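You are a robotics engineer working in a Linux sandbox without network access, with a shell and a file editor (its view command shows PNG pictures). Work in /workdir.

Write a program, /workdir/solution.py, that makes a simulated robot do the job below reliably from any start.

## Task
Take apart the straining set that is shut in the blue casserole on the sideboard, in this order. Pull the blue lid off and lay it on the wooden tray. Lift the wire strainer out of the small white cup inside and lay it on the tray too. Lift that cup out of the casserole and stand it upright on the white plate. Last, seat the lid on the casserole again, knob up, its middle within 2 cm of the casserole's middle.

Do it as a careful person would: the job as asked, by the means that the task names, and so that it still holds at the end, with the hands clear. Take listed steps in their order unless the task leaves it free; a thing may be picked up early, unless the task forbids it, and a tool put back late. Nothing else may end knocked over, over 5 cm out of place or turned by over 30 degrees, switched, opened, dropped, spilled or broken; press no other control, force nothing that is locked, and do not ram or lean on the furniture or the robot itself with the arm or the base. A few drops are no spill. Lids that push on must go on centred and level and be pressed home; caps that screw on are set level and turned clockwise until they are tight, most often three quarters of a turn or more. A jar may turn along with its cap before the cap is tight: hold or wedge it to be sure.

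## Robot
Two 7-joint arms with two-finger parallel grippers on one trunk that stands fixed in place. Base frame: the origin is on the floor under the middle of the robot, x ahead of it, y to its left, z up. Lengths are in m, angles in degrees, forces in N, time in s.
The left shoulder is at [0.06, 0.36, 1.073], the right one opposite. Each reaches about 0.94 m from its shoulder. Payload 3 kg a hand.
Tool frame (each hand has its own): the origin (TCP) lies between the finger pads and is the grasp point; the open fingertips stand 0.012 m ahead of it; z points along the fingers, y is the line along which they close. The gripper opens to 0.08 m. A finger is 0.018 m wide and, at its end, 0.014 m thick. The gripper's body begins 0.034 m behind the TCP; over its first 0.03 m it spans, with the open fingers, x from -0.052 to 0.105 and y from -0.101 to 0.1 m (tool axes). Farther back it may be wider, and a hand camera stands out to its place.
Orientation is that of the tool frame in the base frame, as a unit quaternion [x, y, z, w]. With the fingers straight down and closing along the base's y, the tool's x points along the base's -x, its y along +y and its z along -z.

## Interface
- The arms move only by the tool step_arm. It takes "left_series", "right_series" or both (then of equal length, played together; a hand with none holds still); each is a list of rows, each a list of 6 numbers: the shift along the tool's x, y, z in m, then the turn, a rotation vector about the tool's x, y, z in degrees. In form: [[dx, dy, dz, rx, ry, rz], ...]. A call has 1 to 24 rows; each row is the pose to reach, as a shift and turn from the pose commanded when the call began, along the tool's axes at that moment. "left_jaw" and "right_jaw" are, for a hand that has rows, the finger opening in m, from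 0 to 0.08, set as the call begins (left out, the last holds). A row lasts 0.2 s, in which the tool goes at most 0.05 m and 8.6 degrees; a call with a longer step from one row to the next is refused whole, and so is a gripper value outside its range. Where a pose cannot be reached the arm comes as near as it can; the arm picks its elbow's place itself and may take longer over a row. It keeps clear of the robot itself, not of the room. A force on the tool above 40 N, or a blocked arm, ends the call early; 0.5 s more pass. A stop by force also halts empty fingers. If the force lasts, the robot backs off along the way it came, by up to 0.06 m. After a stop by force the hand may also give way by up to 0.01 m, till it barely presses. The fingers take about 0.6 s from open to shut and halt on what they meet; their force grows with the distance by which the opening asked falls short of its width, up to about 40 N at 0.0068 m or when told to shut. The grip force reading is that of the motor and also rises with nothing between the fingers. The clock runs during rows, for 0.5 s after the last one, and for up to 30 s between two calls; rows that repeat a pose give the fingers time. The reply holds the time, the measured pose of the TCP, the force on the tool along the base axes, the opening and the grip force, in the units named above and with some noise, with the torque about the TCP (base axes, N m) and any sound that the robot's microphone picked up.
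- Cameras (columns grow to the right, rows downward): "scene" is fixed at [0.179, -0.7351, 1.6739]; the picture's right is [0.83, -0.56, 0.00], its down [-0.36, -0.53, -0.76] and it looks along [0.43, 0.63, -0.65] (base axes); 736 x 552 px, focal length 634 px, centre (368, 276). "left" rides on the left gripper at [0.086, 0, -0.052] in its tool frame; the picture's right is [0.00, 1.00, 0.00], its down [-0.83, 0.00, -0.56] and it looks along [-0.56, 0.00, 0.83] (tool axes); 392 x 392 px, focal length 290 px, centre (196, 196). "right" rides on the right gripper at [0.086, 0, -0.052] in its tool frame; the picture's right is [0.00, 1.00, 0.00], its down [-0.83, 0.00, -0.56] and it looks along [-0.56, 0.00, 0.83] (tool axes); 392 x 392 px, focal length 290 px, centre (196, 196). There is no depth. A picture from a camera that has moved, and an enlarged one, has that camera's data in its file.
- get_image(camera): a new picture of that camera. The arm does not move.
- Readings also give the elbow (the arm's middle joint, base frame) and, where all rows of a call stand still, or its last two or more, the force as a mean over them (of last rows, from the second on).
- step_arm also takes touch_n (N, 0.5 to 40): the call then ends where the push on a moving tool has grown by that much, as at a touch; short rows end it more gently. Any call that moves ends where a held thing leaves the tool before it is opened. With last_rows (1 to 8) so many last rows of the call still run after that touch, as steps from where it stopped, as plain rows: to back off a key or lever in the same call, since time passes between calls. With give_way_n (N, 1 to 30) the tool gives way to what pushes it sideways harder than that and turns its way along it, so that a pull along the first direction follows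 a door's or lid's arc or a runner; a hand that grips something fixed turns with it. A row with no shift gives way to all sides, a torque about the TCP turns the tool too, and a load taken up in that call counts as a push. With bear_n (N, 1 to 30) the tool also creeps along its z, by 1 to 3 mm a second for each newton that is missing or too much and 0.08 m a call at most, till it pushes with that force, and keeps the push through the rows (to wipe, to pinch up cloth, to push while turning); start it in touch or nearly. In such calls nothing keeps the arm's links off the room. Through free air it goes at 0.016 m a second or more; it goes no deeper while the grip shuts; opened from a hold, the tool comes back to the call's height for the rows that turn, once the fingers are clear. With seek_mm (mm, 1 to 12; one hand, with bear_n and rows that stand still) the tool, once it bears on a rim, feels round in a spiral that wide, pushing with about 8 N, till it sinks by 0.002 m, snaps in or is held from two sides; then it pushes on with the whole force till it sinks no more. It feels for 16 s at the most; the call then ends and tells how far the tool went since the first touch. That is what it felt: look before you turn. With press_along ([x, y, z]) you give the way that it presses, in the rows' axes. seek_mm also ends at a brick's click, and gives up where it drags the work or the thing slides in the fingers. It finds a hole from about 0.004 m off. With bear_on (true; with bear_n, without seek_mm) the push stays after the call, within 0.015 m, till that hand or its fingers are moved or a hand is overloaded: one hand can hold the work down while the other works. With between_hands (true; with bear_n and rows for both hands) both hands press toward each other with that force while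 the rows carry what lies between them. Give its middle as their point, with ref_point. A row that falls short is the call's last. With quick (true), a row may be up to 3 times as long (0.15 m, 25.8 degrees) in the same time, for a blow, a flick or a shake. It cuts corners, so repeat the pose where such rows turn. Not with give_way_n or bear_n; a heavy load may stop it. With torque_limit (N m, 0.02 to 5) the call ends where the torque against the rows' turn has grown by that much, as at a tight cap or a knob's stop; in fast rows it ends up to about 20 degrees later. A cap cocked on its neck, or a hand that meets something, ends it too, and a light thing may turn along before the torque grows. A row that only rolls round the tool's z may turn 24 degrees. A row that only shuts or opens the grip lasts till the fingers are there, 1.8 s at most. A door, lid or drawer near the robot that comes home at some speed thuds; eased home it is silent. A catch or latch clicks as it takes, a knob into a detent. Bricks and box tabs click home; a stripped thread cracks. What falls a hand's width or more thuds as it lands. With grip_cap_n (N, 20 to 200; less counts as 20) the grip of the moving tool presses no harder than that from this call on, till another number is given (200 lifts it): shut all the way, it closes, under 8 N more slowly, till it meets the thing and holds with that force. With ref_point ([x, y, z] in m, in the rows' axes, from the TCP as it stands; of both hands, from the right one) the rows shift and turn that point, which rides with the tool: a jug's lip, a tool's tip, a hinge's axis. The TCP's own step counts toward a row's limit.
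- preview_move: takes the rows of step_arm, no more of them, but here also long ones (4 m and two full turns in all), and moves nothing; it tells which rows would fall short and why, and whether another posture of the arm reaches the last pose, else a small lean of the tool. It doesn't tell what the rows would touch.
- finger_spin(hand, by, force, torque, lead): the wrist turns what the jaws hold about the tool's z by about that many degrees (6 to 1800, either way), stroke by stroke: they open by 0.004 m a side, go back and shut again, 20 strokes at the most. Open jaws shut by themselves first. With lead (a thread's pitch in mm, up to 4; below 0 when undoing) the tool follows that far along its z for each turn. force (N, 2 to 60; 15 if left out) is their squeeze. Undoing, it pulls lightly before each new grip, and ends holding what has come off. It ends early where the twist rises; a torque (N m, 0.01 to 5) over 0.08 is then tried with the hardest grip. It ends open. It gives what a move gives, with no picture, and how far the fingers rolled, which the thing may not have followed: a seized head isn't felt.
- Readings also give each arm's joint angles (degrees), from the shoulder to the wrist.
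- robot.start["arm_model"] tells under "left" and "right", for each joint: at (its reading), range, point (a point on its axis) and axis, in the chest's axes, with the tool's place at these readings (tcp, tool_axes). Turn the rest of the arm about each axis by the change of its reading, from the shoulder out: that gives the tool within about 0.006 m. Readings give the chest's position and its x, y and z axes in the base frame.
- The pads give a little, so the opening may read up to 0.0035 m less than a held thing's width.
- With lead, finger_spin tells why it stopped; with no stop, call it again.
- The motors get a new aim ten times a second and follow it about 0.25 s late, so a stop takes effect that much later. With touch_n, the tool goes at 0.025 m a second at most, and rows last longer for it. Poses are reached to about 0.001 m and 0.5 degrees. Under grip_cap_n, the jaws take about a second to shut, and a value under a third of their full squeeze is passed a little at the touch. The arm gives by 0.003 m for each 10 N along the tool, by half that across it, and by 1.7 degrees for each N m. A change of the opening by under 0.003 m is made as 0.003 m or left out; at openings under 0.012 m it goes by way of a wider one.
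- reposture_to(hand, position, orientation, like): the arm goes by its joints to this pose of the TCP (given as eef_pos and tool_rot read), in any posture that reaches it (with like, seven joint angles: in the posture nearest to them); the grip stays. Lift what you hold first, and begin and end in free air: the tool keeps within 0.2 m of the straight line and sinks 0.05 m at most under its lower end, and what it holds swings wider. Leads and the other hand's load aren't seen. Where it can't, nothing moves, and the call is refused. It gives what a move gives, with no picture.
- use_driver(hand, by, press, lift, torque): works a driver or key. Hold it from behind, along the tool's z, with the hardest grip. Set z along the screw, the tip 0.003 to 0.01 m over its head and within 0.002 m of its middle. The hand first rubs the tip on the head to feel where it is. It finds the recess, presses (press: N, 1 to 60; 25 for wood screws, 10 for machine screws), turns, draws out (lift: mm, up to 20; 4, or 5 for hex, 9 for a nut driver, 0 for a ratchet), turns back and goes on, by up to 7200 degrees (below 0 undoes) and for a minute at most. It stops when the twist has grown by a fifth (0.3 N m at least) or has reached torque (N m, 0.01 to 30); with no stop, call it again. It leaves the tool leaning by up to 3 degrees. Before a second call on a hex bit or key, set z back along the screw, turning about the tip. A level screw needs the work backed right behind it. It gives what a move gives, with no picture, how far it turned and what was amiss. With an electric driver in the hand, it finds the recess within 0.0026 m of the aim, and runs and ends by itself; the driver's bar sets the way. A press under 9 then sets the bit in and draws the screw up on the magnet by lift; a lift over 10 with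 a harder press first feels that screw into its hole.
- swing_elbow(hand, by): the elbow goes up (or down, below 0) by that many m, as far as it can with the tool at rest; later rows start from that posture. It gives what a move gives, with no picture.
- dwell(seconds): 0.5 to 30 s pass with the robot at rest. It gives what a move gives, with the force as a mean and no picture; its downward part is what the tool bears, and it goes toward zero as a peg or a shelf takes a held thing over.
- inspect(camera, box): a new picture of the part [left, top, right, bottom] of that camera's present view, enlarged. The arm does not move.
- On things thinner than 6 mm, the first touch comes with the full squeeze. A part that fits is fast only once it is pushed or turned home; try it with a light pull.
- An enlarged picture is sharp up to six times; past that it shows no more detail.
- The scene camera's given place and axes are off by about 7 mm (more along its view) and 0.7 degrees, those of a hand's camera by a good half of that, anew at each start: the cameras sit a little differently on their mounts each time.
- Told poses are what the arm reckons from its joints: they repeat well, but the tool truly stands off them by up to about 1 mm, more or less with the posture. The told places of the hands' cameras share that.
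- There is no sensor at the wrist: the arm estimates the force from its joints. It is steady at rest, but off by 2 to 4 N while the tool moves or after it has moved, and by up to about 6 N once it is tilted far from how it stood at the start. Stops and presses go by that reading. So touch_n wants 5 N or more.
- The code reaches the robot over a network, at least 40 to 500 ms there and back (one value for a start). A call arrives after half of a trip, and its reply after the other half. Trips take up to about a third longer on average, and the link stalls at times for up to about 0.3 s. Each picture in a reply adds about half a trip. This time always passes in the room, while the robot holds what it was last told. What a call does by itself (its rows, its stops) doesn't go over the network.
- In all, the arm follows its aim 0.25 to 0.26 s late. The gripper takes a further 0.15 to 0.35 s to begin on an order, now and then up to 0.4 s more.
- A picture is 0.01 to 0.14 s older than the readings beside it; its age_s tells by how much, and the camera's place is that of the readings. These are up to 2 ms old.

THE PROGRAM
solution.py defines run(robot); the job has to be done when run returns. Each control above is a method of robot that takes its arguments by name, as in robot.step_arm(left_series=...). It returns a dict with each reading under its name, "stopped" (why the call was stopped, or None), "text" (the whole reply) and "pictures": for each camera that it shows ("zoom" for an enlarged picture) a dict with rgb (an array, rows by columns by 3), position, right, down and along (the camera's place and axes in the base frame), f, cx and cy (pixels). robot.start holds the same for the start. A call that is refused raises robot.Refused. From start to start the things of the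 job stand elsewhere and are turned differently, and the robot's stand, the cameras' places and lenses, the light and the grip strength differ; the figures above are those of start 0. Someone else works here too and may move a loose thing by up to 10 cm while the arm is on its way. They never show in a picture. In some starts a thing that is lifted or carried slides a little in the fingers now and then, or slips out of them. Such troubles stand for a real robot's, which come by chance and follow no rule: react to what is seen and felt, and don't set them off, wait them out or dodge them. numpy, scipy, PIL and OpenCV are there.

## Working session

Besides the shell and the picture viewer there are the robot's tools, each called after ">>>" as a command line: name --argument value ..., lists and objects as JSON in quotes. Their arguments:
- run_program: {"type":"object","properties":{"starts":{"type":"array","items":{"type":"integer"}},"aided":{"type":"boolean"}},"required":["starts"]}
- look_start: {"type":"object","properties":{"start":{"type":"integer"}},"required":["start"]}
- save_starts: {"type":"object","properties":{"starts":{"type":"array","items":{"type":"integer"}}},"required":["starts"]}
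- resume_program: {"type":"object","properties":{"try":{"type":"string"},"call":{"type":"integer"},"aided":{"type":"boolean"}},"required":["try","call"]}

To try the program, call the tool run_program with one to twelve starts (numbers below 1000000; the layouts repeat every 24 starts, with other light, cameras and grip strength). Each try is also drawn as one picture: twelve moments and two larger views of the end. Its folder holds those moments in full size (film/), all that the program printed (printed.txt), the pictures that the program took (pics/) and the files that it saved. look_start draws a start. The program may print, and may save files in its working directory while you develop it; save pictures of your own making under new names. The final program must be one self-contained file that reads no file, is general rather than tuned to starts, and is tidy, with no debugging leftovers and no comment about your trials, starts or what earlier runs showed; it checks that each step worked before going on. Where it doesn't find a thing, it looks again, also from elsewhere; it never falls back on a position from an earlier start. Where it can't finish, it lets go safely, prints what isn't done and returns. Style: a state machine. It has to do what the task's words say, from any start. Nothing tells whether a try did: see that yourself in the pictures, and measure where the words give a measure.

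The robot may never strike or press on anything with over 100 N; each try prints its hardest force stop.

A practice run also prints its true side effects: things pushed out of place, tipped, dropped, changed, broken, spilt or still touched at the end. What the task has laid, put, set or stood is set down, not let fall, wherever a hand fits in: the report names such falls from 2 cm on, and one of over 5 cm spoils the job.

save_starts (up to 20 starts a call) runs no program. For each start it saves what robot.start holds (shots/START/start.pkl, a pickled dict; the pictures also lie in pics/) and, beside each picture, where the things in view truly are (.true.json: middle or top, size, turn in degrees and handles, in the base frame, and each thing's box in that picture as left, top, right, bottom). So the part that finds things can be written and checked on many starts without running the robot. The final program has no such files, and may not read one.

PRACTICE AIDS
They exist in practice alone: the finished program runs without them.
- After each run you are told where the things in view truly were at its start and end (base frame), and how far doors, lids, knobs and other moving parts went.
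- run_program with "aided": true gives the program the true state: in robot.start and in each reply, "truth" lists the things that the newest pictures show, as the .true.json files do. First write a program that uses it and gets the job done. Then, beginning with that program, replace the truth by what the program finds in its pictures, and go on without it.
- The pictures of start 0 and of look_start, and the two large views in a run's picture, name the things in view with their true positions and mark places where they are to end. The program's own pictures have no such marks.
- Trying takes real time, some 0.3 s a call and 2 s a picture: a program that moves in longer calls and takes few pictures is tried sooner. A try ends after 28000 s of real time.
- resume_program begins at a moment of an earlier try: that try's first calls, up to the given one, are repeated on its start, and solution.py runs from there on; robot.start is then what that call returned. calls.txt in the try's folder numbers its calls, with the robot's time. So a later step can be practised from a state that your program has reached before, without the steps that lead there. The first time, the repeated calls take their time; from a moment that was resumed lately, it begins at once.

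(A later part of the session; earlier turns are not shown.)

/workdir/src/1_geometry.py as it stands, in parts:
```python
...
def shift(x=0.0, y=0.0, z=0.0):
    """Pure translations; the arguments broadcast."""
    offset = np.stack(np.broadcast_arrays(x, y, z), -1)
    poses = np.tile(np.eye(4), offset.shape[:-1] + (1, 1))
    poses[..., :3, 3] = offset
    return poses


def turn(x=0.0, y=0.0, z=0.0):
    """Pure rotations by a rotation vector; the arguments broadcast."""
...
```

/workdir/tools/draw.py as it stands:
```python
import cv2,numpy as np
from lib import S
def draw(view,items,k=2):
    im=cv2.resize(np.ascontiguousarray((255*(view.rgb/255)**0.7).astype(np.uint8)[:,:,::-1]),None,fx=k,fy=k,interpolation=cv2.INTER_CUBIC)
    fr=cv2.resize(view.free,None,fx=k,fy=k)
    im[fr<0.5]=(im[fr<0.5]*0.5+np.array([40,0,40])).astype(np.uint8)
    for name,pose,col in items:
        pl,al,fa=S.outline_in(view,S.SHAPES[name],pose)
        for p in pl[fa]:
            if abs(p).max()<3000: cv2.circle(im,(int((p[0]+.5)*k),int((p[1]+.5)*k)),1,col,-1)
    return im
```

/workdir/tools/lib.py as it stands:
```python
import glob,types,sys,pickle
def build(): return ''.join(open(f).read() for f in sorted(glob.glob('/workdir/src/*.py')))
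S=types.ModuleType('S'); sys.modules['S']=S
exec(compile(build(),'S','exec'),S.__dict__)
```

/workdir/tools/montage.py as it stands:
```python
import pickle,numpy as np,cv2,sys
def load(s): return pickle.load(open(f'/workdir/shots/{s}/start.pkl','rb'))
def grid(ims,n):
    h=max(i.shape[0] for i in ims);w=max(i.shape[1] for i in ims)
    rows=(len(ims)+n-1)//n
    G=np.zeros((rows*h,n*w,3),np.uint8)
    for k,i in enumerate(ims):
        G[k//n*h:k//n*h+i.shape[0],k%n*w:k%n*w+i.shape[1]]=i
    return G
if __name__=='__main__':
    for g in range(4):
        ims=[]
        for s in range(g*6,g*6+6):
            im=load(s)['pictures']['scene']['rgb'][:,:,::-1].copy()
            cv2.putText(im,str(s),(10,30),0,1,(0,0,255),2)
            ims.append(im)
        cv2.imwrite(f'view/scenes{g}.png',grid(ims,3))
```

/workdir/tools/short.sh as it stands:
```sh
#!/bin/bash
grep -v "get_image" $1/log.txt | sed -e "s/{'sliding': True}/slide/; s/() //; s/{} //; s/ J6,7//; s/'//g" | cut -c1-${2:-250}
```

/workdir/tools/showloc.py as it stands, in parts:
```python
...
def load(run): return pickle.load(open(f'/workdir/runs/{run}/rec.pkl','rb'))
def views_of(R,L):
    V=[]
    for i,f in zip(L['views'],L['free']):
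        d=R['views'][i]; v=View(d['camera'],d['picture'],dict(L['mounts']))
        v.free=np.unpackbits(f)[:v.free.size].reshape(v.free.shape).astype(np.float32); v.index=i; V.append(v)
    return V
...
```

```bash
cd /workdir && python3 - <<'E'
import sys; sys.path.insert(0,'tools')
from showloc import *
R=load('007_start20')
ims=[]
last=R['locates'][-1]['mounts']
for first in (25,26,31):
    L=[L for L in R['locates'] if L['name']=='tray' and L['views']==[first]][0]
    L=dict(L); L['mounts']=last
    v=views_of(R,L)[0]
    im=draw(v,[('tray',shift(.973,-.249,.82)@turn(z=42),(0,255,0))],2)
    if v.camera=='scene': im=im[300:1084,688:1472]
    ims.append(cv2.resize(im,(660,660),interpolation=cv2.INTER_AREA))
cv2.imwrite('view/m.png',G(ims,3))
E
bash tools/short.sh runs/007_start20 200 | grep "LOCATE tray\|layout" | grep -v MISS | tail -12 | cut -c1-220;  bash tools/short.sh runs/007_start20 250 | sed -n '/LOOK lay the strainer/,/TROUBLE/{p;/TROUBLE/q}' | grep -v "LOCATE" | tail -20
```

```text
  LOCATE tray views [47] r 0.06 {sliding: True, rough: True} -> ok [1.0056 -0.2270 0.8200 | 42.1 0.0 0.0] score 1.85 sup 0.86 seen 0.50 true [0.973, -0.249, 0.851] [0.82, 0.882] tilt 0 err 32.6 22.0 0
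  layout {lid: [0.6041 0.1192 0.9335 | 0.0 0.0 0.0], casserole: [0.6041 0.1192 0.9310 | 0.0 0.0 0.0], plate: [0.3849 0.2808 0.8400 | 0.0 0.0 0.0], tray: [0.9910 -0.2336 0.8200 | 41.7 0.0 0.0], cup: [0
  LOCATE tray views [48, 49] r 0.12 -> ok [0.9935 -0.2319 0.8200 | 41.9 0.0 0.0] score 1.87 sup 0.83 seen 1.00 true [0.973, -0.249, 0.851] [0.82, 0.882] tilt 0 err 20.5 17.1 0.3s
  LOCATE tray views [54, 55] r 0.12 -> ok [0.9929 -0.2325 0.8200 | 41.9 0.0 0.0] score 1.88 sup 0.81 seen 1.00 true [0.973, -0.249, 0.851] [0.82, 0.882] tilt 0 err 19.9 16.5 0.3s
  LOCATE tray views [60, 61, 62] r 0.12 slide -> ok [0.9707 -0.2521 0.8200 | 41.6 0.0 0.0] score 1.69 sup 0.75 seen 0.67 true [0.973, -0.249, 0.851] [0.82, 0.882] tilt 0 err -2.3 -3.1 0.7s
  LOCATE tray views [63, 64, 65] r 0.12 slide -> ok [0.9708 -0.2521 0.8200 | 41.5 0.0 0.0] score 1.66 sup 0.74 seen 0.66 true [0.973, -0.249, 0.851] [0.82, 0.882] tilt 0 err -2.2 -3.1 0.6s
  layout {lid: [0.9492 -0.2574 0.8379 | 0.2 0.4 -0.1], casserole: [0.6037 0.1191 0.9310 | 0.0 0.0 0.0], plate: [0.3849 0.2808 0.8400 | 0.0 0.0 0.0], tray: [0.9707 -0.2521 0.8200 | 41.6 0.0 0.0], cup: 
  LOCATE tray views [73, 74, 75] r 0.12 slide -> ok [0.9709 -0.2521 0.8200 | 41.5 0.0 0.0] score 1.56 sup 0.75 seen 0.71 true [0.973, -0.249, 0.851] [0.82, 0.882] tilt 0 err -2.1 -3.1 0.6s
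  LOCATE tray views [76, 77] r 0.12 -> ok [0.9927 -0.2329 0.8200 | 41.9 0.0 0.0] score 1.75 sup 0.81 seen 0.99 true [0.973, -0.249, 0.851] [0.82, 0.882] tilt 0 err 19.7 16.1 0.5s
  LOCATE tray views [82, 83, 84] r 0.12 slide -> ok [0.9707 -0.2519 0.8200 | 41.6 0.0 0.0] score 1.60 sup 0.79 seen 0.84 true [0.973, -0.249, 0.851] [0.82, 0.882] tilt 0 err -2.3 -2.9 0.5s
  LOCATE tray views [85, 86, 87] r 0.12 slide -> ok [0.9706 -0.2520 0.8200 | 41.6 0.0 0.0] score 1.62 sup 0.78 seen 0.83 true [0.973, -0.249, 0.851] [0.82, 0.882] tilt 0 err -2.4 -3.0 0.5s
  layout {lid: [0.9446 -0.2618 0.8379 | 0.3 0.4 -0.1], casserole: [0.6037 0.1191 0.9310 | 0.0 0.0 0.0], plate: [0.3849 0.2808 0.8400 | 0.0 0.0 0.0], tray: [0.9707 -0.2519 0.8200 | 41.6 0.0 0.0], cup: 
  #146 t270.8 right rows 7 pos [0.5602, 0.0984, 1.0049] F [0.2, -2.3, 2.7] T [0.25, 0.03, -0.08] w 0.0320 g 0 [101.0, -71.4] 
  #148 t276.5 right rows 20 {touch_n: 7.0} pos [0.5638, 0.1038, 0.9083] F [-1.5, -0.7, 4.1] T [0.37, -0.08, 0.16] w 0.0320 g 0 [91.8, -68.4] 
  #149 t279.5 right rows 11 {touch_n: 7.0} pos [0.5601, 0.0993, 0.8891] F [-1.9, -0.1, 2.4] T [0.34, -0.14, 0.15] w 0.0320 g 0 [89.8, -66.8] 
  #150 t281.7 right rows 5 {right_jaw: 0.0} pos [0.5601, 0.0992, 0.8889] F [-2.0, 0.0, 2.3] T [0.31, -0.11, 0.17] w 0.0163 g 46 [89.8, -66.8] 
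  #151 t285.0 right rows 12 pos [0.5593, 0.0989, 1.0048] F [-1.6, -0.2, 0.3] T [0.21, -0.15, 0.01] w 0.0163 g 45 [100.7, -71.2] 
== CARRY lay the strainer on the tray t=285
  #152 t290.2 right rows 22 pos [0.8393, -0.3675, 1.0074] F [-0.8, -0.5, 0.7] T [0.22, 0.01, 0.02] w 0.0163 g 44 [87.0, -119.4] 
  #153 t291.2 right rows 1 pos [0.8381, -0.3677, 1.004] F [-0.7, -1.1, 2.0] T [0.25, -0.12, -0.01] w 0.0163 g 45 [86.3, -118.5] 
  HELD strainer thought [0.8764 -0.4101 1.0144 | 131.3 13.2 -16.2] true [0.844, -0.377, 1.002] [0.972, 1.033] 13 -46.0
  #157 t295.5 right rows 24 pos [0.8342, -0.367, 1.0034] F [-0.1, -2.2, 0.7] T [0.31, -0.01, 0.05] w 0.0163 g 44 [97.4, -115.4] 
     text [right hand out of reach, approached as far as the arm can: row 2 (row 2: the arm is stretched; short by 0.002 m and 3.0 degrees)]
  #158 t296.7 right rows 24 pos [0.8328, -0.3674, 1.0037] F [0.9, -2.0, 1.7] T [0.3, 0.06, -0.15] w 0.0163 g 45 [97.2, -114.1] 
     text [right hand out of reach, approached as far as the arm can: row 1 (row 1: the arm is stretched; short by 0.001 m and 6.0 degrees)]
  #159 t297.8 right rows 24 pos [0.8321, -0.3669, 1.0032] F [-0.5, -2.4, 0.6] T [0.47, 0.04, -0.03] w 0.0163 g 45 [97.2, -112.8] 
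     text [right hand out of reach, approached as far as the arm can: row 1 (row 1: the arm is stretched; short by 0.001 m and 6.0 degrees)]
  #160 t299.6 right rows 24 pos [0.8301, -0.3664, 1.0031] F [-1.8, -2.4, 0.6] T [0.25, -0.25, -0.06] w 0.0163 g 45 [98.0, -112.2] 
     text [right hand out of reach, approached as far as the arm can: row 1 (row 1: the arm is stretched; short by 0.001 m and 6.0 degrees)]
  #161 t300.8 right rows 24 pos [0.8296, -0.3664, 1.0031] F [-1.1, -2.5, -0.4] T [0.43, -0.16, -0.05] w 0.0163 g 45 [97.6, -110.8] 
     text [right hand out of reach, approached as far as the arm can: row 1 (row 1: the arm is stretched; short by 0.001 m and 6.0 degrees)]
!! TROUBLE carry Trouble(the right hand did not get to its place)
```

View /workdir/view/m.png

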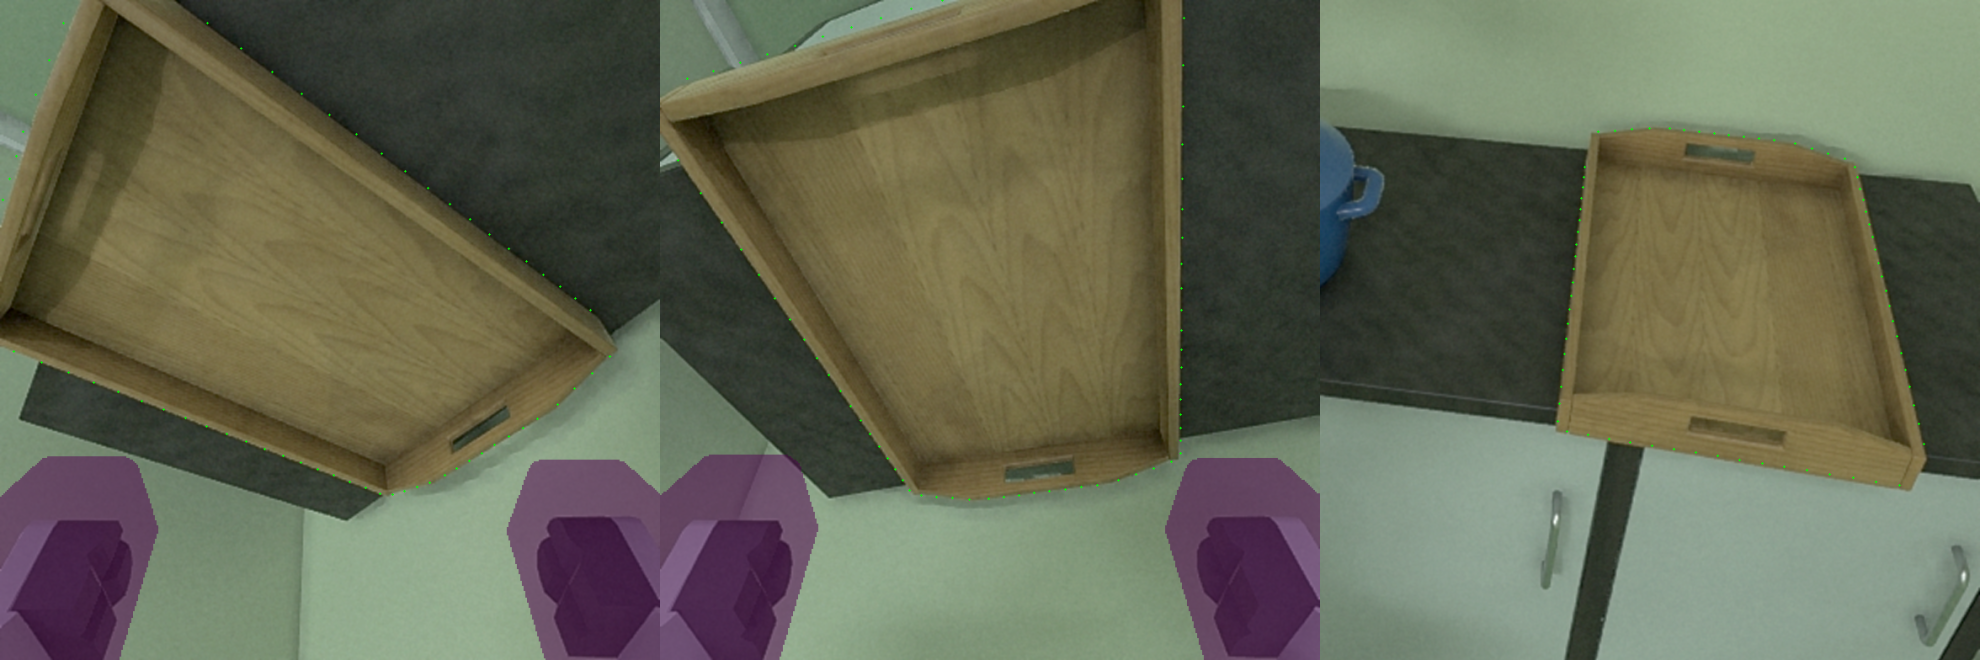

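```bash
cd /workdir && for s in 4 1; do bash tools/short.sh runs/007_start$s 215 | sed -n '/SET_DOWN seat/,/FINAL/p' | grep -v "^  layout" | cut -c1-200; done; bash tools/short.sh runs/007_start20 215 | sed -n '/SET_DOWN lay the lid/,/LOOK/p' | cut -c1-200|head -30; grep HELD runs/007*/log.txt | cut -c6-160
```

```text
== SET_DOWN seat the lid on the casserole t=365
  #194 t367.8 right rows 3 {touch_n: 7.0} pos [0.6591, 0.0405, 0.994] F [-0.2, 0.7, -10.7] T [-0.03, -0.06, -0.08] w 0.0410 g 39 [73.2, 22.5] 
  #195 t370.7 right rows 11 {touch_n: 7.0} pos [0.6598, 0.0402, 0.974] F [0.4, -1.2, -10.7] T [0.13, -0.11, -0.06] w 0.0410 g 39 [71.1, 22.9] 
  #196 t371.9 right rows 2 pos [0.6599, 0.0404, 0.9731] F [0.2, 0.0, -9.8] T [0.09, -0.1, -0.12] w 0.0410 g 39 [70.9, 23.0] 
  #197 t373.0 right rows 2 pos [0.6597, 0.0402, 0.973] F [1.7, -0.7, -4.1] T [0.17, -0.26, -0.17] w 0.0410 g 39 [70.8, 22.9] 
  #198 t374.2 right rows 2 pos [0.6597, 0.0402, 0.973] F [-0.1, -1.3, 0.2] T [-0.08, 0.1, -0.15] w 0.0410 g 39 [70.9, 22.9] 
  #199 t375.3 right rows 2 pos [0.6597, 0.0402, 0.973] F [-0.4, -1.5, 4.1] T [0.01, -0.06, -0.21] w 0.0410 g 39 [70.9, 22.9] 
  #200 t376.5 right rows 2 pos [0.6597, 0.0402, 0.973] F [-1.6, -2.6, 7.2] T [-0.15, -0.04, -0.1] w 0.0406 g 39 [70.8, 22.9] 
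  #201 t377.6 right rows 2 pos [0.6597, 0.0402, 0.973] F [-2.2, -3.4, 10.5] T [-0.07, 0.04, -0.13] w 0.0406 g 39 [70.7, 22.9] 
  #202 t378.7 right rows 2 pos [0.6597, 0.0402, 0.9729] F [-3.0, -4.4, 12.3] T [-0.03, -0.01, -0.08] w 0.0406 g 39 [70.6, 22.9] 
  #203 t379.9 right rows 2 pos [0.6597, 0.0402, 0.9729] F [-4.3, -5.1, 15.5] T [-0.03, -0.04, -0.11] w 0.0406 g 39 [70.4, 22.9] 
  #204 t382.9 right rows 5 {right_jaw: 0.076} pos [0.6597, 0.04, 0.9728] F [-0.4, -1.0, 0.4] T [0.16, -0.1, -0.27] w 0.0758 g 0 [70.4, 22.8] 
  #205 t384.0 right rows 2 pos [0.6599, 0.0395, 0.9818] F [0.9, -0.5, -0.5] T [-0.09, -0.03, -0.3] w 0.0758 g 0 [71.2, 22.5] 
  #206 t385.1 right rows 2 pos [0.6594, 0.0405, 0.9928] F [0.9, 0.4, -0.4] T [-0.09, -0.08, -0.32] w 0.0758 g 0 [72.3, 22.2] 
  #207 t386.1 right rows 1 pos [0.6594, 0.0403, 1.0046] F [0.2, -0.4, 0.0] T [0.03, 0.09, -0.08] w 0.0758 g 0 [73.4, 21.8] 
== CHECK seat the lid on the casserole t=386
  #208 t388.3 right rows 7 pos [0.6101, 0.0553, 1.1297] F [-0.4, 0.3, 0.2] T [-0.26, -0.17, -0.25] w 0.0758 g 0 [89.4, 64.9] 
  #210 t391.1 right rows 8 pos [0.6167, 0.0113, 1.1297] F [0.6, -0.1, -0.3] T [-0.01, 0.12, -0.1] w 0.0758 g 0 [94.5, 15.0] 
  #212 t393.8 right rows 8 pos [0.6544, -0.0128, 1.1293] F [-0.9, 0.3, -1.1] T [-0.33, -0.11, -0.16] w 0.0758 g 0 [95.3, -35.0] 
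  LOCATE lid views [67, 68, 69] r 0.12 -> ok [0.6603 0.0400 0.9335 | 0.0 -0.3 0.3] score 1.59 sup 0.98 seen 3.00 true [0.661, 0.04, 0.954] [0.924, 0.985] tilt 0 err -0.7 -0.0 0.4s
  LOCATE plate views [67, 68, 69] r 0.12 slide -> ok [0.7493 0.3897 0.8400 | 0.0 0.0 0.0] score 2.19 sup 1.00 seen 1.52 true [0.751, 0.391, 0.83] [0.82, 0.841] tilt 0 err -1.7 -1.3 0.3s
== FINAL_CHECK  t=394
== SET_DOWN seat the lid on the casserole t=498
  #245 t501.1 right rows 3 {touch_n: 7.0} pos [0.6816, -0.2195, 0.9934] F [-0.3, -1.5, -14.1] T [0.03, -0.08, -0.03] w 0.0406 g 37 [56.7, 6.1] 
  #246 t503.9 right rows 10 {touch_n: 7.0} pos [0.6808, -0.2192, 0.9746] F [0.4, -3.1, -13.7] T [0.43, -0.19, -0.09] w 0.0406 g 37 [54.1, 6.3] 
  #247 t505.1 right rows 2 pos [0.6802, -0.2197, 0.9741] F [0.9, -3.8, -8.3] T [0.49, -0.03, 0.01] w 0.0406 g 37 [53.9, 6.2] 
  #248 t506.3 right rows 2 pos [0.68, -0.2196, 0.9741] F [-0.7, -3.2, -4.6] T [0.45, -0.02, 0.04] w 0.0406 g 37 [54.0, 6.1] 
  #249 t507.5 right rows 2 pos [0.68, -0.2196, 0.9741] F [-0.5, -3.2, 0.9] T [0.44, 0.03, 0.02] w 0.0406 g 37 [54.0, 6.1] 
  #250 t508.7 right rows 2 pos [0.68, -0.2196, 0.9741] F [-0.6, -3.3, 3.2] T [0.35, 0.06, -0.04] w 0.0406 g 37 [54.0, 6.1] 
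  #251 t509.8 right rows 2 pos [0.6801, -0.2196, 0.9741] F [-1.8, -3.7, 6.8] T [0.43, 0.09, 0.02] w 0.0406 g 37 [54.0, 6.1] 
  #252 t511.0 right rows 2 pos [0.6801, -0.2196, 0.9741] F [-2.5, -3.9, 8.6] T [0.36, 0.1, 0.0] w 0.0406 g 37 [54.0, 6.1] 
  #253 t512.2 right rows 2 pos [0.6801, -0.2196, 0.9741] F [-3.7, -4.3, 12.3] T [0.36, 0.13, -0.04] w 0.0406 g 37 [54.0, 6.1] 
  #254 t515.2 right rows 5 {right_jaw: 0.076} pos [0.6797, -0.2197, 0.974] F [1.3, -2.5, -1.7] T [0.19, 0.08, 0.04] w 0.0756 g 0 [54.3, 6.2] 
  #255 t516.3 right rows 2 pos [0.6803, -0.2195, 0.983] F [0.5, -1.4, -3.0] T [0.21, 0.1, 0.03] w 0.0756 g 0 [55.4, 6.1] 
  #256 t517.5 right rows 2 pos [0.6796, -0.2194, 0.9945] F [1.2, -0.9, -1.4] T [0.08, 0.13, -0.1] w 0.0756 g 0 [56.8, 5.9] 
  #257 t518.5 right rows 1 pos [0.6796, -0.2197, 1.0052] F [1.5, -2.9, -1.6] T [0.27, 0.15, -0.02] w 0.0756 g 0 [58.1, 5.8] 
== CHECK seat the lid on the casserole t=518
  #258 t520.7 right rows 7 pos [0.6383, -0.1876, 1.1302] F [2.1, -2.4, -2.3] T [0.28, 0.31, -0.06] w 0.0756 g 0 [78.2, 52.1] 
  #260 t523.4 right rows 8 pos [0.6294, -0.2313, 1.1303] F [1.9, -1.3, -2.5] T [0.06, 0.35, 0.11] w 0.0756 g 0 [81.6, 0.9] 
  #262 t526.2 right rows 8 pos [0.6561, -0.2667, 1.1304] F [2.3, -1.5, -0.6] T [0.0, 0.28, 0.1] w 0.0756 g 0 [78.6, -49.5] 
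  LOCATE lid views [86, 87, 88] r 0.12 -> ok [0.6788 -0.2198 0.9337 | 0.0 -0.3 0.1] score 1.50 sup 0.97 seen 3.00 true [0.679, -0.22, 0.954] [0.924, 0.985] tilt 0 err -0.2 0.2 0.6s
  LOCATE plate views [86, 87, 88] r 0.12 slide -> ok [0.6922 0.1048 0.8400 | 0.0 0.0 0.0] score 1.94 sup 0.91 seen 1.17 true [0.694, 0.106, 0.83] [0.82, 0.841] tilt 0 err -1.8 -1.2 0.2s
== FINAL_CHECK  t=526
== SET_DOWN lay the lid on the tray t=221
  #124 t228.7 right rows 22 {touch_n: 7.0} pos [0.9483, -0.2588, 0.8988] F [-0.1, 0.7, -11.5] T [0.14, 0.28, 0.11] w 0.0405 g 45 [21.1, 3.7] 
  #125 t231.8 right rows 11 {touch_n: 7.0} pos [0.9497, -0.2571, 0.88] F [0.1, -0.1, -7.9] T [0.22, 0.24, 0.14] w 0.0405 g 46 [20.2, 3.2] 
  #126 t233.1 right rows 2 pos [0.9489, -0.2574, 0.8797] F [1.4, 0.6, -4.1] T [0.13, 0.29, 0.36] w 0.0405 g 45 [19.8, 3.4] 
  #127 t234.3 right rows 2 pos [0.9492, -0.2576, 0.8797] F [-0.3, -0.3, 1.4] T [-0.04, 0.2, -0.02] w 0.0405 g 45 [19.9, 3.3] 
  #128 t235.6 right rows 2 pos [0.9488, -0.2574, 0.8797] F [-1.1, -1.0, 4.7] T [0.52, 0.32, 0.64] w 0.0405 g 45 [20.4, 3.2] 
  #129 t238.7 right rows 5 {right_jaw: 0.076} pos [0.9477, -0.2574, 0.88] F [-0.5, 0.4, 0.9] T [0.08, 0.26, 0.03] w 0.0763 g 0 [20.5, 3.0] 
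  #130 t240.2 right rows 3 pos [0.9487, -0.2575, 0.8951] F [0.7, -1.0, -0.1] T [0.18, 0.21, 0.13] w 0.0763 g 0 [20.9, 2.8] 
  #131 t242.1 right rows 1 pos [0.9481, -0.2573, 0.8987] F [0.4, -1.6, 0.9] T [0.28, 0.26, 0.19] w 0.0763 g 0 [21.5, 3.1] 
  #132 t244.1 right rows 5 pos [0.9481, -0.2571, 1.0049] F [-0.4, -1.9, 0.9] T [0.2, 0.15, 0.21] w 0.0763 g 0 [29.3, 2.1] 
== CHECK lay the lid on the tray t=244
  #133 t246.3 right rows 7 pos [0.8189, -0.2022, 1.0589] F [-0.1, -2.2, 1.4] T [0.42, 0.06, 0.18] w 0.0763 g 0 [71.7, 41.6] 
  #135 t248.8 right rows 5 pos [0.8098, -0.2726, 1.0588] F [-1.8, -0.8, 2.7] T [0.3, -0.07, -0.03] w 0.0763 g 0 [66.2, 5.5] 
  #137 t251.2 right rows 5 pos [0.836, -0.342, 1.0587] F [-1.8, -0.7, 0.9] T [0.4, -0.17, -0.07] w 0.0763 g 0 [72.4, -30.2] 
  LOCATE lid views [66, 67, 68] r 0.12 -> ok [0.9492 -0.2574 0.8379 | 0.2 0.4 -0.1] score 1.48 sup 0.99 seen 3.00 true [0.948, -0.258, 0.859] [0.829, 0.889] tilt 0 err 1.2 0.6 0.4s
  layout {lid: [0.9492 -0.2574 0.8379 | 0.2 0.4 -0.1], casserole: [0.6037 0.1191 0.9310 | 0.0 0.0 0.0], plate: [0.3849 0.2808 0.8400 | 0.0 0.0 0.0], tray: [0.9707 -0.2521 0.8200 | 41.6 0.0 0.0], cup: 
== LOOK lay the strainer on the tray t=251
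007_start1/log.txt:  HELD lid thought [0.6658 -0.6570 0.9657 | -26.4 -0.5 0.2] true [0.666, -0.658, 0.985] [0.954, 1.017] 0 -128.0
007_start1/log.txt:  HELD strainer thought [0.6286 -0.8551 1.0087 | 133.9 7.0 -7.9] true [0.595, -0.822, 1.003] [0.968, 1.037] 7 -46.0
007_start1/log.txt:  HELD strainer thought [0.6278 -0.8632 1.0091 | 133.9 7.0 -7.9] true [0.594, -0.83, 1.003] [0.968, 1.038] 7 -46.0
007_start1/log.txt:  HELD cup thought [0.6927 0.1055 1.0125 | -129.9 0.1 0.1] true [0.691, 0.104, 0.988] [0.962, 1.014] 4 158.0
007_start1/log.txt:  HELD lid thought [0.6807 -0.2199 0.9646 | 9.9 -0.1 -0.0] true [0.68, -0.22, 0.985] [0.955, 1.016] 0 -94.0
007_start1/log.txt:  HELD lid thought [0.6805 -0.2203 0.9648 | 9.9 0.1 -0.1] true [0.681, -0.22, 0.986] [0.955, 1.017] 0 -91.0
007_start1/log.txt:  HELD lid thought [0.6801 -0.2205 0.9644 | 10.3 0.0 -0.1] true [0.679, -0.221, 0.985] [0.953, 1.016] 0 -94.0
007_start20/log.txt:  HELD lid thought [0.9562 -0.2518 0.9645 | 2.1 0.2 0.1] true [0.956, -0.252, 0.983] [0.952, 1.014] 0 -127.0
007_start20/log.txt:  HELD lid thought [0.9492 -0.2576 0.9651 | 11.1 -0.3 -0.0] true [0.948, -0.258, 0.985] [0.954, 1.015] 0 -118.0
007_start20/log.txt:  HELD strainer thought [0.8764 -0.4101 1.0144 | 131.3 13.2 -16.2] true [0.844, -0.377, 1.002] [0.972, 1.033] 13 -46.0
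007_start20/log.txt:  HELD strainer thought [0.8139 -0.2974 1.0038 | -38.1 1.1 -16.0] true [0.85, -0.325, 1.003] [0.954, 1.052] 17 145.0
007_start20/log.txt:  HELD strainer thought [0.7805 -0.3033 1.0037 | -48.6 1.2 -15.8] true [0.811, -0.338, 1.003] [0.954, 1.052] 17 134.0
007_start20/log.txt:  HELD cup thought [0.3854 0.2803 1.0132 | 89.7 -0.3 0.2] true [0.384, 0.283, 0.983] [0.955, 1.01] 5 -29.0
007_start3/log.txt:  HELD lid thought [0.7426 -0.4797 0.9646 | -9.4 0.1 0.1] true [0.743, -0.48, 0.986] [0.955, 1.017] 0 -118.0
007_start3/log.txt:  HELD lid thought [0.7433 -0.6041 0.9667 | -19.8 -0.2 -0.1] true [0.744, -0.605, 0.987] [0.956, 1.017] 0 -128.0
007_start3/log.txt:  HELD strainer thought [0.6944 -0.3509 1.0140 | -19.7 13.1 -7.9] true [0.74, -0.365, 1.001] [0.973, 1.029] 5 161.0
007_start3/log.txt:  HELD strainer thought [0.7434 -0.4159 1.0154 | 10.2 12.9 -7.8] true [0.789, -0.407, 1.002] [0.974, 1.031] 5 -169.0
007_start3/log.txt:  HELD cup thought [0.6213 0.2284 1.0128 | -119.8 0.0 0.3] true [0.622, 0.225, 0.989] [0.961, 1.016] 4 125.0
007_start3/log.txt:  HELD lid thought [0.7228 -0.1200 0.9646 | 20.0 -0.1 -0.4] true [0.723, -0.12, 0.985] [0.954, 1.017] 1 -90.0
007_start3/log.txt:  HELD lid thought [0.7224 -0.1199 0.9656 | 19.9 0.0 0.0] true [0.722, -0.12, 0.987] [0.956, 1.019] 1 -90.0
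007_start3/log.txt:  HELD lid thought [0.7243 -0.1206 0.9657 | 19.8 -0.2 -0.2] true [0.725, -0.12, 0.987] [0.956, 1.018] 0 -91.0
007_start4/log.txt:  HELD lid thought [0.7394 -0.3154 0.9653 | 6.7 -0.1 0.2] true [0.74, -0.316, 0.986] [0.955, 1.017] 0 -119.0
007_start4/log.txt:  HELD strainer thought [0.5089 -0.4066 1.0158 | 56.5 13.3 -8.0] true [0.534, -0.368, 1.008] [0.981, 1.035] 6 -122.0
007_start4/log.txt:  HELD cup thought [0.7490 0.3964 1.0113 | -119.5 -0.0 0.1] true [0.708, 0.324, 0.985] [0.959, 1.011] 3 -177.0
007_start4/log.txt:  HELD cup thought [0.7486 0.3896 1.0115 | -89.8 -0.3 0.1] true [0.749, 0.387, 0.987] [0.96, 1.014] 4 172.0
007_start4/log.txt:  HELD lid thought [0.6590 0.0404 0.9644 | 30.3 0.2 0.3] true [0.66, 0.041, 0.986] [0.954, 1.017] 1 -95.0
```

```bash
cd /workdir && wc -l src/*.py tools/*.py && cat src/1_geometry.py src/2_things.py
```

```text
  127 src/1_geometry.py
  155 src/2_things.py
  260 src/3_sight.py
   90 src/4_hand.py
  277 src/5_plan.py
  121 src/6_body.py
  297 src/7_job.py
   40 tools/base.py
    6 tools/build.py
   86 tools/dev_tail.py
   11 tools/draw.py
   24 tools/geo1.py
   15 tools/geo2.py
   30 tools/geo3.py
   16 tools/geo4.py
   31 tools/geo5.py
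    4 tools/lib.py
    9 tools/mont.py
   17 tools/montage.py
   11 tools/reach.py
   27 tools/showloc.py
   12 tools/t_arm.py
   17 tools/t_coarse.py
   38 tools/t_inside.py
   20 tools/t_map.py
   34 tools/t_plan.py
   15 tools/truth.py
   62 tools/vis.py
 1852 total
"""Take the straining set out of the blue casserole and shut the casserole again.

A state machine (class Job) does the four transfers in turn: the lid to the tray, the
strainer to the tray, the cup to the plate, the lid back on the casserole. Things are
found by fitting their outlines to the pictures; grips and set-down places are chosen
for reach and for the hand's clearance; every transfer is checked by grip, touch and
sight, and done again if it did not work.

Lengths are in m, angles in degrees, forces in N. A pose is a 4 x 4 matrix in the base
frame, and most functions take whole stacks of poses.
"""
from contextlib import suppress
from dataclasses import dataclass, field
from enum import Enum, auto
from itertools import product

import cv2
import numpy as np
from scipy.optimize import least_squares
from scipy.spatial import ConvexHull
from scipy.spatial.transform import Rotation


# ------------------------------------------------------------------------ geometry

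def shift(x=0.0, y=0.0, z=0.0):
    """Pure translations; the arguments broadcast."""
    offset = np.stack(np.broadcast_arrays(x, y, z), -1)
    poses = np.tile(np.eye(4), offset.shape[:-1] + (1, 1))
    poses[..., :3, 3] = offset
    return poses


def turn(x=0.0, y=0.0, z=0.0):
    """Pure rotations by a rotation vector; the arguments broadcast."""
    vector = np.stack(np.broadcast_arrays(x, y, z), -1).astype(float)
    poses = np.tile(np.eye(4), vector.shape[:-1] + (1, 1))
    matrices = Rotation.from_rotvec(vector.reshape(-1, 3), degrees=True).as_matrix()
    poses[..., :3, :3] = matrices.reshape(vector.shape + (3,))
    return poses


def make_pose(position, rotation):
    pose = shift(*position)
    pose[:3, :3] = rotation.as_matrix()
    return pose


def nudge(poses, steps):
    """Poses shifted along the base axes and turned about their own, by rows of six."""
    steps = np.moveaxis(steps, -1, 0)
    return shift(*steps[:3]) @ poses @ turn(*steps[3:])


def raised(poses, height):
    return shift(z=height) @ poses


def inverse(poses):
    return np.linalg.inv(poses)


def place_of(poses):
    return poses[..., :3, 3]


def transform(poses, points):
    return points @ np.swapaxes(poses[..., :3, :3], -1, -2) + poses[..., None, :3, 3]


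def rotation_vector(pose):
    return Rotation.from_matrix(pose[:3, :3]).as_rotvec(degrees=True)


def lean_of(poses):
    """Angle between a pose's z axis and the vertical."""
    return np.degrees(np.arccos(np.clip(poses[..., 2, 2], -1, 1)))


def gap_xy(a, b):
    return np.linalg.norm(place_of(a)[..., :2] - place_of(b)[..., :2], axis=-1)


def dot(a, b):
    return (a * b).sum(-1)


def unit(vectors):
    return vectors / np.maximum(np.linalg.norm(vectors, axis=-1, keepdims=True), 1e-9)


def wrap(angle, middle=0.0):
    return (angle - middle + 180) % 360 - 180 + middle


def ramp(value, zero, one):
    return np.clip((value - zero) / (one - zero), 0, 1)


def grid(*axes):
    """All combinations of the given values, as one flat array for each axis."""
    return [values.ravel() for values in np.meshgrid(*axes, indexing="ij")]


def span(half, step):
    count = int(round(half / step))
    return np.arange(-count, count + 1) * step


def circle(radius, z=0.0, count=48):
    """Points and tangents of a circle about the z axis."""
    angle = np.linspace(0, 2 * np.pi, count, endpoint=False)
    cos, sin = np.cos(angle), np.sin(angle)
    return np.c_[radius * cos, radius * sin, np.full(count, z)], np.c_[-sin, cos, 0 * cos]


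def line(start, end, count):
    """Points and tangents along a straight edge."""
    start, end = np.array(start, float), np.array(end, float)
    share = (np.arange(count)[:, None] + 0.5) / count
    return start + share * (end - start), np.tile(unit(end - start), (count, 1))


def box(xs, ys, zs):
    return np.array(list(product(xs, ys, zs)), float)


# -------------------------------------------------------------------------- things

TOP = 0.82                  # height of the sideboard's top
POT_RIM = 0.111             # heights over the sideboard's top
POT_FLOOR = 0.006
TRAY_FLOOR = 0.009
PLATE_RIM = 0.020
PLATE_FLOOR = 0.004
TRAY_INSIDE = np.array([0.219, 0.144])      # half length and half width within the walls
LID_RADIUS = 0.1224
LID_SKIRT = 0.0095          # the lid's rim over its lowest edge
LID_SEATED = 0.0025         # the lid's rim over the casserole's when it is shut
KNOB_GRIP = 0.040           # where the knob is gripped, over the lid's rim
CUP_HEIGHT = 0.046
CUP_WALL = 0.0425           # radius of the middle of the cup's wall
CUP_GRIP = 0.007            # how far under its rim the wall is gripped
SIEVE_RING = 0.0335
SIEVE_GRIPS = (0.058, 0.08, 0.1)        # places on the handle, from the middle of the ring
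SIEVE_LENGTH = 0.14         # from the middle of the ring to the end of the handle
SIEVE_DEPTH = 0.037         # the ring's middle over a flat top that the strainer lies on
SIEVE_PITCH = 13.0          # slope of the handle when it lies there


@dataclass
class Shape:
    """A thing's outline, colours and solid parts, in its own frame."""
    curves: list            # (points, tangents[, direction from which they are seen])
    patches: list           # (points, colour, weight)
    coarse: float           # widest and narrowest blur of its edges in the search
    fine: float
    rings: list             # solids: (inner radius, outer radius, top)
    blocks: list = field(default_factory=list)      # (x, y, half x, half y, top)

    def __post_init__(self):
        self.round = not self.blocks
        self.points = np.concatenate([curve[0] for curve in self.curves])
        self.tangents = np.concatenate([curve[1] for curve in self.curves])
        self.facing = np.concatenate([np.tile(curve[2] if len(curve) > 2 else (0, 0, 0),
                                              (len(curve[0]), 1)) for curve in self.curves])

    def misfit(self, pose, other):
        """How far the outline at one pose lies from that at the other, at the most."""
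        if self.round:
            other = other @ turn(z=rotation_vector(inverse(other) @ pose)[2])
        apart = transform(pose, self.points) - transform(other, self.points)
        return np.linalg.norm(apart, axis=1).max()

    def distance(self, pose, points, flat=False):
        """From base-frame points to the solids; with flat, as seen from above."""
        x, y, z = np.moveaxis(transform(inverse(pose), points), -1, 0)
        radius = np.hypot(x, y)
        parts = [(np.maximum(inner - radius, radius - outer), top)
                 for inner, outer, top in self.rings]
        parts += [(np.maximum(abs(x - bx) - half_x, abs(y - by) - half_y), top)
                  for bx, by, half_x, half_y, top in self.blocks]
        nearest = np.inf
        for beside, top in parts:
            above = -1.0 if flat else z - top
            outside = np.hypot(np.maximum(beside, 0), np.maximum(above, 0))
            nearest = np.minimum(nearest, outside + np.minimum(np.maximum(beside, above), 0))
        return nearest


def tray_shape():
    """Origin under the middle of the floor, x along the long side."""
    length, width, side, end = 0.23, 0.155, 0.044, 0.062
    curves, blocks = [], []
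    for s in (-1, 1):
        curves += [
            (*line((-length, s * width, 0), (length, s * width, 0), 20), (0, s, 0)),
            (*line((-length, s * width, side), (length, s * width, side), 20), (0, -s, 0)),
            (*line((s * length, -width, 0), (s * length, width, 0), 16), (s, 0, 0)),
            (*line((s * length, -0.07, end), (s * length, 0.07, end), 8), (-s, 0, 0))]
        curves += [(*line((s * length, t * 0.075, end), (s * length, t * width, side), 4),
                    (-s, 0, 0)) for t in (-1, 1)]
        blocks += [(0, s * 0.1495, length, 0.0055, side), (s * 0.2245, 0, 0.0055, width, end)]
    inside = np.r_[box(span(0.2, 0.08), (-0.13, 0.13), [0.02]),
                   box((-0.21, 0.21), (-0.11, 0, 0.11), [0.02])]
    around = np.r_[box(span(0.2, 0.1), (-0.2, 0.2), [0.02]),
                   box((-0.28, 0.28), (-0.11, 0, 0.11), [0.02])]
    return Shape(curves, [(inside, "wood", 1.5), (around, "wood", -1.5)], 0.012, 0.001, [],
                 blocks + [(0, 0, length, width, TRAY_FLOOR)])


def strainer_shape():
    """Origin in the middle of the ring, x along the handle, z out of the bowl."""
    curves = [circle(SIEVE_RING, count=28), line((-0.0465, -0.005, 0), (-0.0465, 0.005, 0), 1),
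              line((SIEVE_LENGTH, -0.004, 0), (SIEVE_LENGTH, 0.004, 0), 1)]
    for s in (-1, 1):
        curves += [line((0.037, s * 0.0097, 0), (0.053, s * 0.006, 0), 3),
                   line((0.053, s * 0.006, 0), (0.133, s * 0.008, 0), 11),
                   line((-0.044, s * 0.0075, 0), (-0.037, s * 0.0075, 0), 1)]
    return Shape(curves, [(circle(0.015, -0.004, 8)[0], "mesh", 0.5)], 0.004, 0.0016,
                 [(-1, 0.036, 0.002)], [(0.046, 0, 0.095, 0.01, 0.002)])


# Round things have their origin in the middle of the rim.
SHAPES = {
    "lid": Shape([circle(LID_RADIUS, count=72), circle(0.0198, 0.0455, 12)],
                 [(np.r_[circle(0.06, 0.015, 8)[0], circle(0.1, 0.006, 16)[0]], "blue", 1.0),
                  (circle(0.008, 0.05, 4)[0], "blue", -0.4)], 0.01, 0.0007,
                 [(-1, 0.123, 0.01), (-1, 0.09, 0.017), (-1, 0.055, 0.023), (-1, 0.021, 0.052)]),
    "casserole": Shape([circle(0.12, count=72)],
                       [(circle(0.09, 0, 16)[0], "blue", -0.5),
                        (circle(0.1, 0, 16)[0], "dark", -0.5)], 0.01, 0.0008,
                       [(0.114, 0.155, 0), (-1, 0.12, POT_FLOOR - POT_RIM)]),
    "plate": Shape([circle(0.105, count=60)],
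                   [(np.r_[circle(0.06, -0.01, 6)[0], circle(0.09, 0, 12)[0]], "white", 1.0),
                    (circle(0.125, 0, 16)[0], "dark", 0.7)], 0.01, 0.0007,
                   [(0.075, 0.105, 0.001), (-1, 0.1, PLATE_FLOOR - PLATE_RIM)]),
    "cup": Shape([circle(CUP_WALL)], [], 0.004, 0.002,
                 [(0.04, 0.045, 0.002), (-1, 0.045, -0.038)]),
    "tray": tray_shape(),
    "strainer": strainer_shape(),
}

# How each thing may lie: (height over the sideboard's top, slope).
STANCES = {
    "lid": [(POT_RIM + LID_SEATED, 0), (TRAY_FLOOR + LID_SKIRT, 0),
            (0.04, 10), (0.075, 20), (POT_RIM, 12)],
    "casserole": [(POT_RIM, 0)],
    "plate": [(PLATE_RIM, 0)],
    "cup": [(POT_FLOOR + CUP_HEIGHT, 0)],
    "tray": [(0, 0)],
    "strainer": [(0.085, 21), (0.07, 12), (0.055, 0), (TRAY_FLOOR + SIEVE_DEPTH, SIEVE_PITCH)],
}
# How far the things that are carried reach below their outline.
BELOW = {"lid": 0.004, "cup": CUP_HEIGHT, "strainer": 0.025}
# The leeway of a search, as the six numbers of nudge().
FREEDOM = {
    "lid": np.array([0.012, 0.012, 0.008, 4, 4, 0]),
    "casserole": np.array([0.012, 0.012, 0, 0, 0, 0]),
    "plate": np.array([0.012, 0.012, 0, 0, 0, 0]),
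    "cup": np.array([0.004, 0.004, 0.003, 2, 2, 0]),
    "tray": np.array([0.02, 0.02, 0, 0, 0, 7]),
    "strainer": np.array([0.005, 0.005, 0.005, 5, 5, 4]),
}
SLIDING = np.array([1, 1, 0, 0, 0, 1])      # the part of that leeway that keeps it level


def bulk_of(name):
    """Points round a thing that is carried."""
    return np.r_[SHAPES[name].points, SHAPES[name].points - (0, 0, BELOW[name])]


def stances(name, place):
    """The poses that a thing may have at that place."""
    poses = []
    for height, slope in STANCES[name]:
        step = {"tray": 15, "strainer": 8}.get(name, 45 if slope else 360)
        headings = np.arange(0, 180 if name == "tray" else 360, step)
        poses.append(shift(*place[:2], TOP + height) @ turn(z=headings) @ turn(y=slope))
    return np.concatenate(poses)
```

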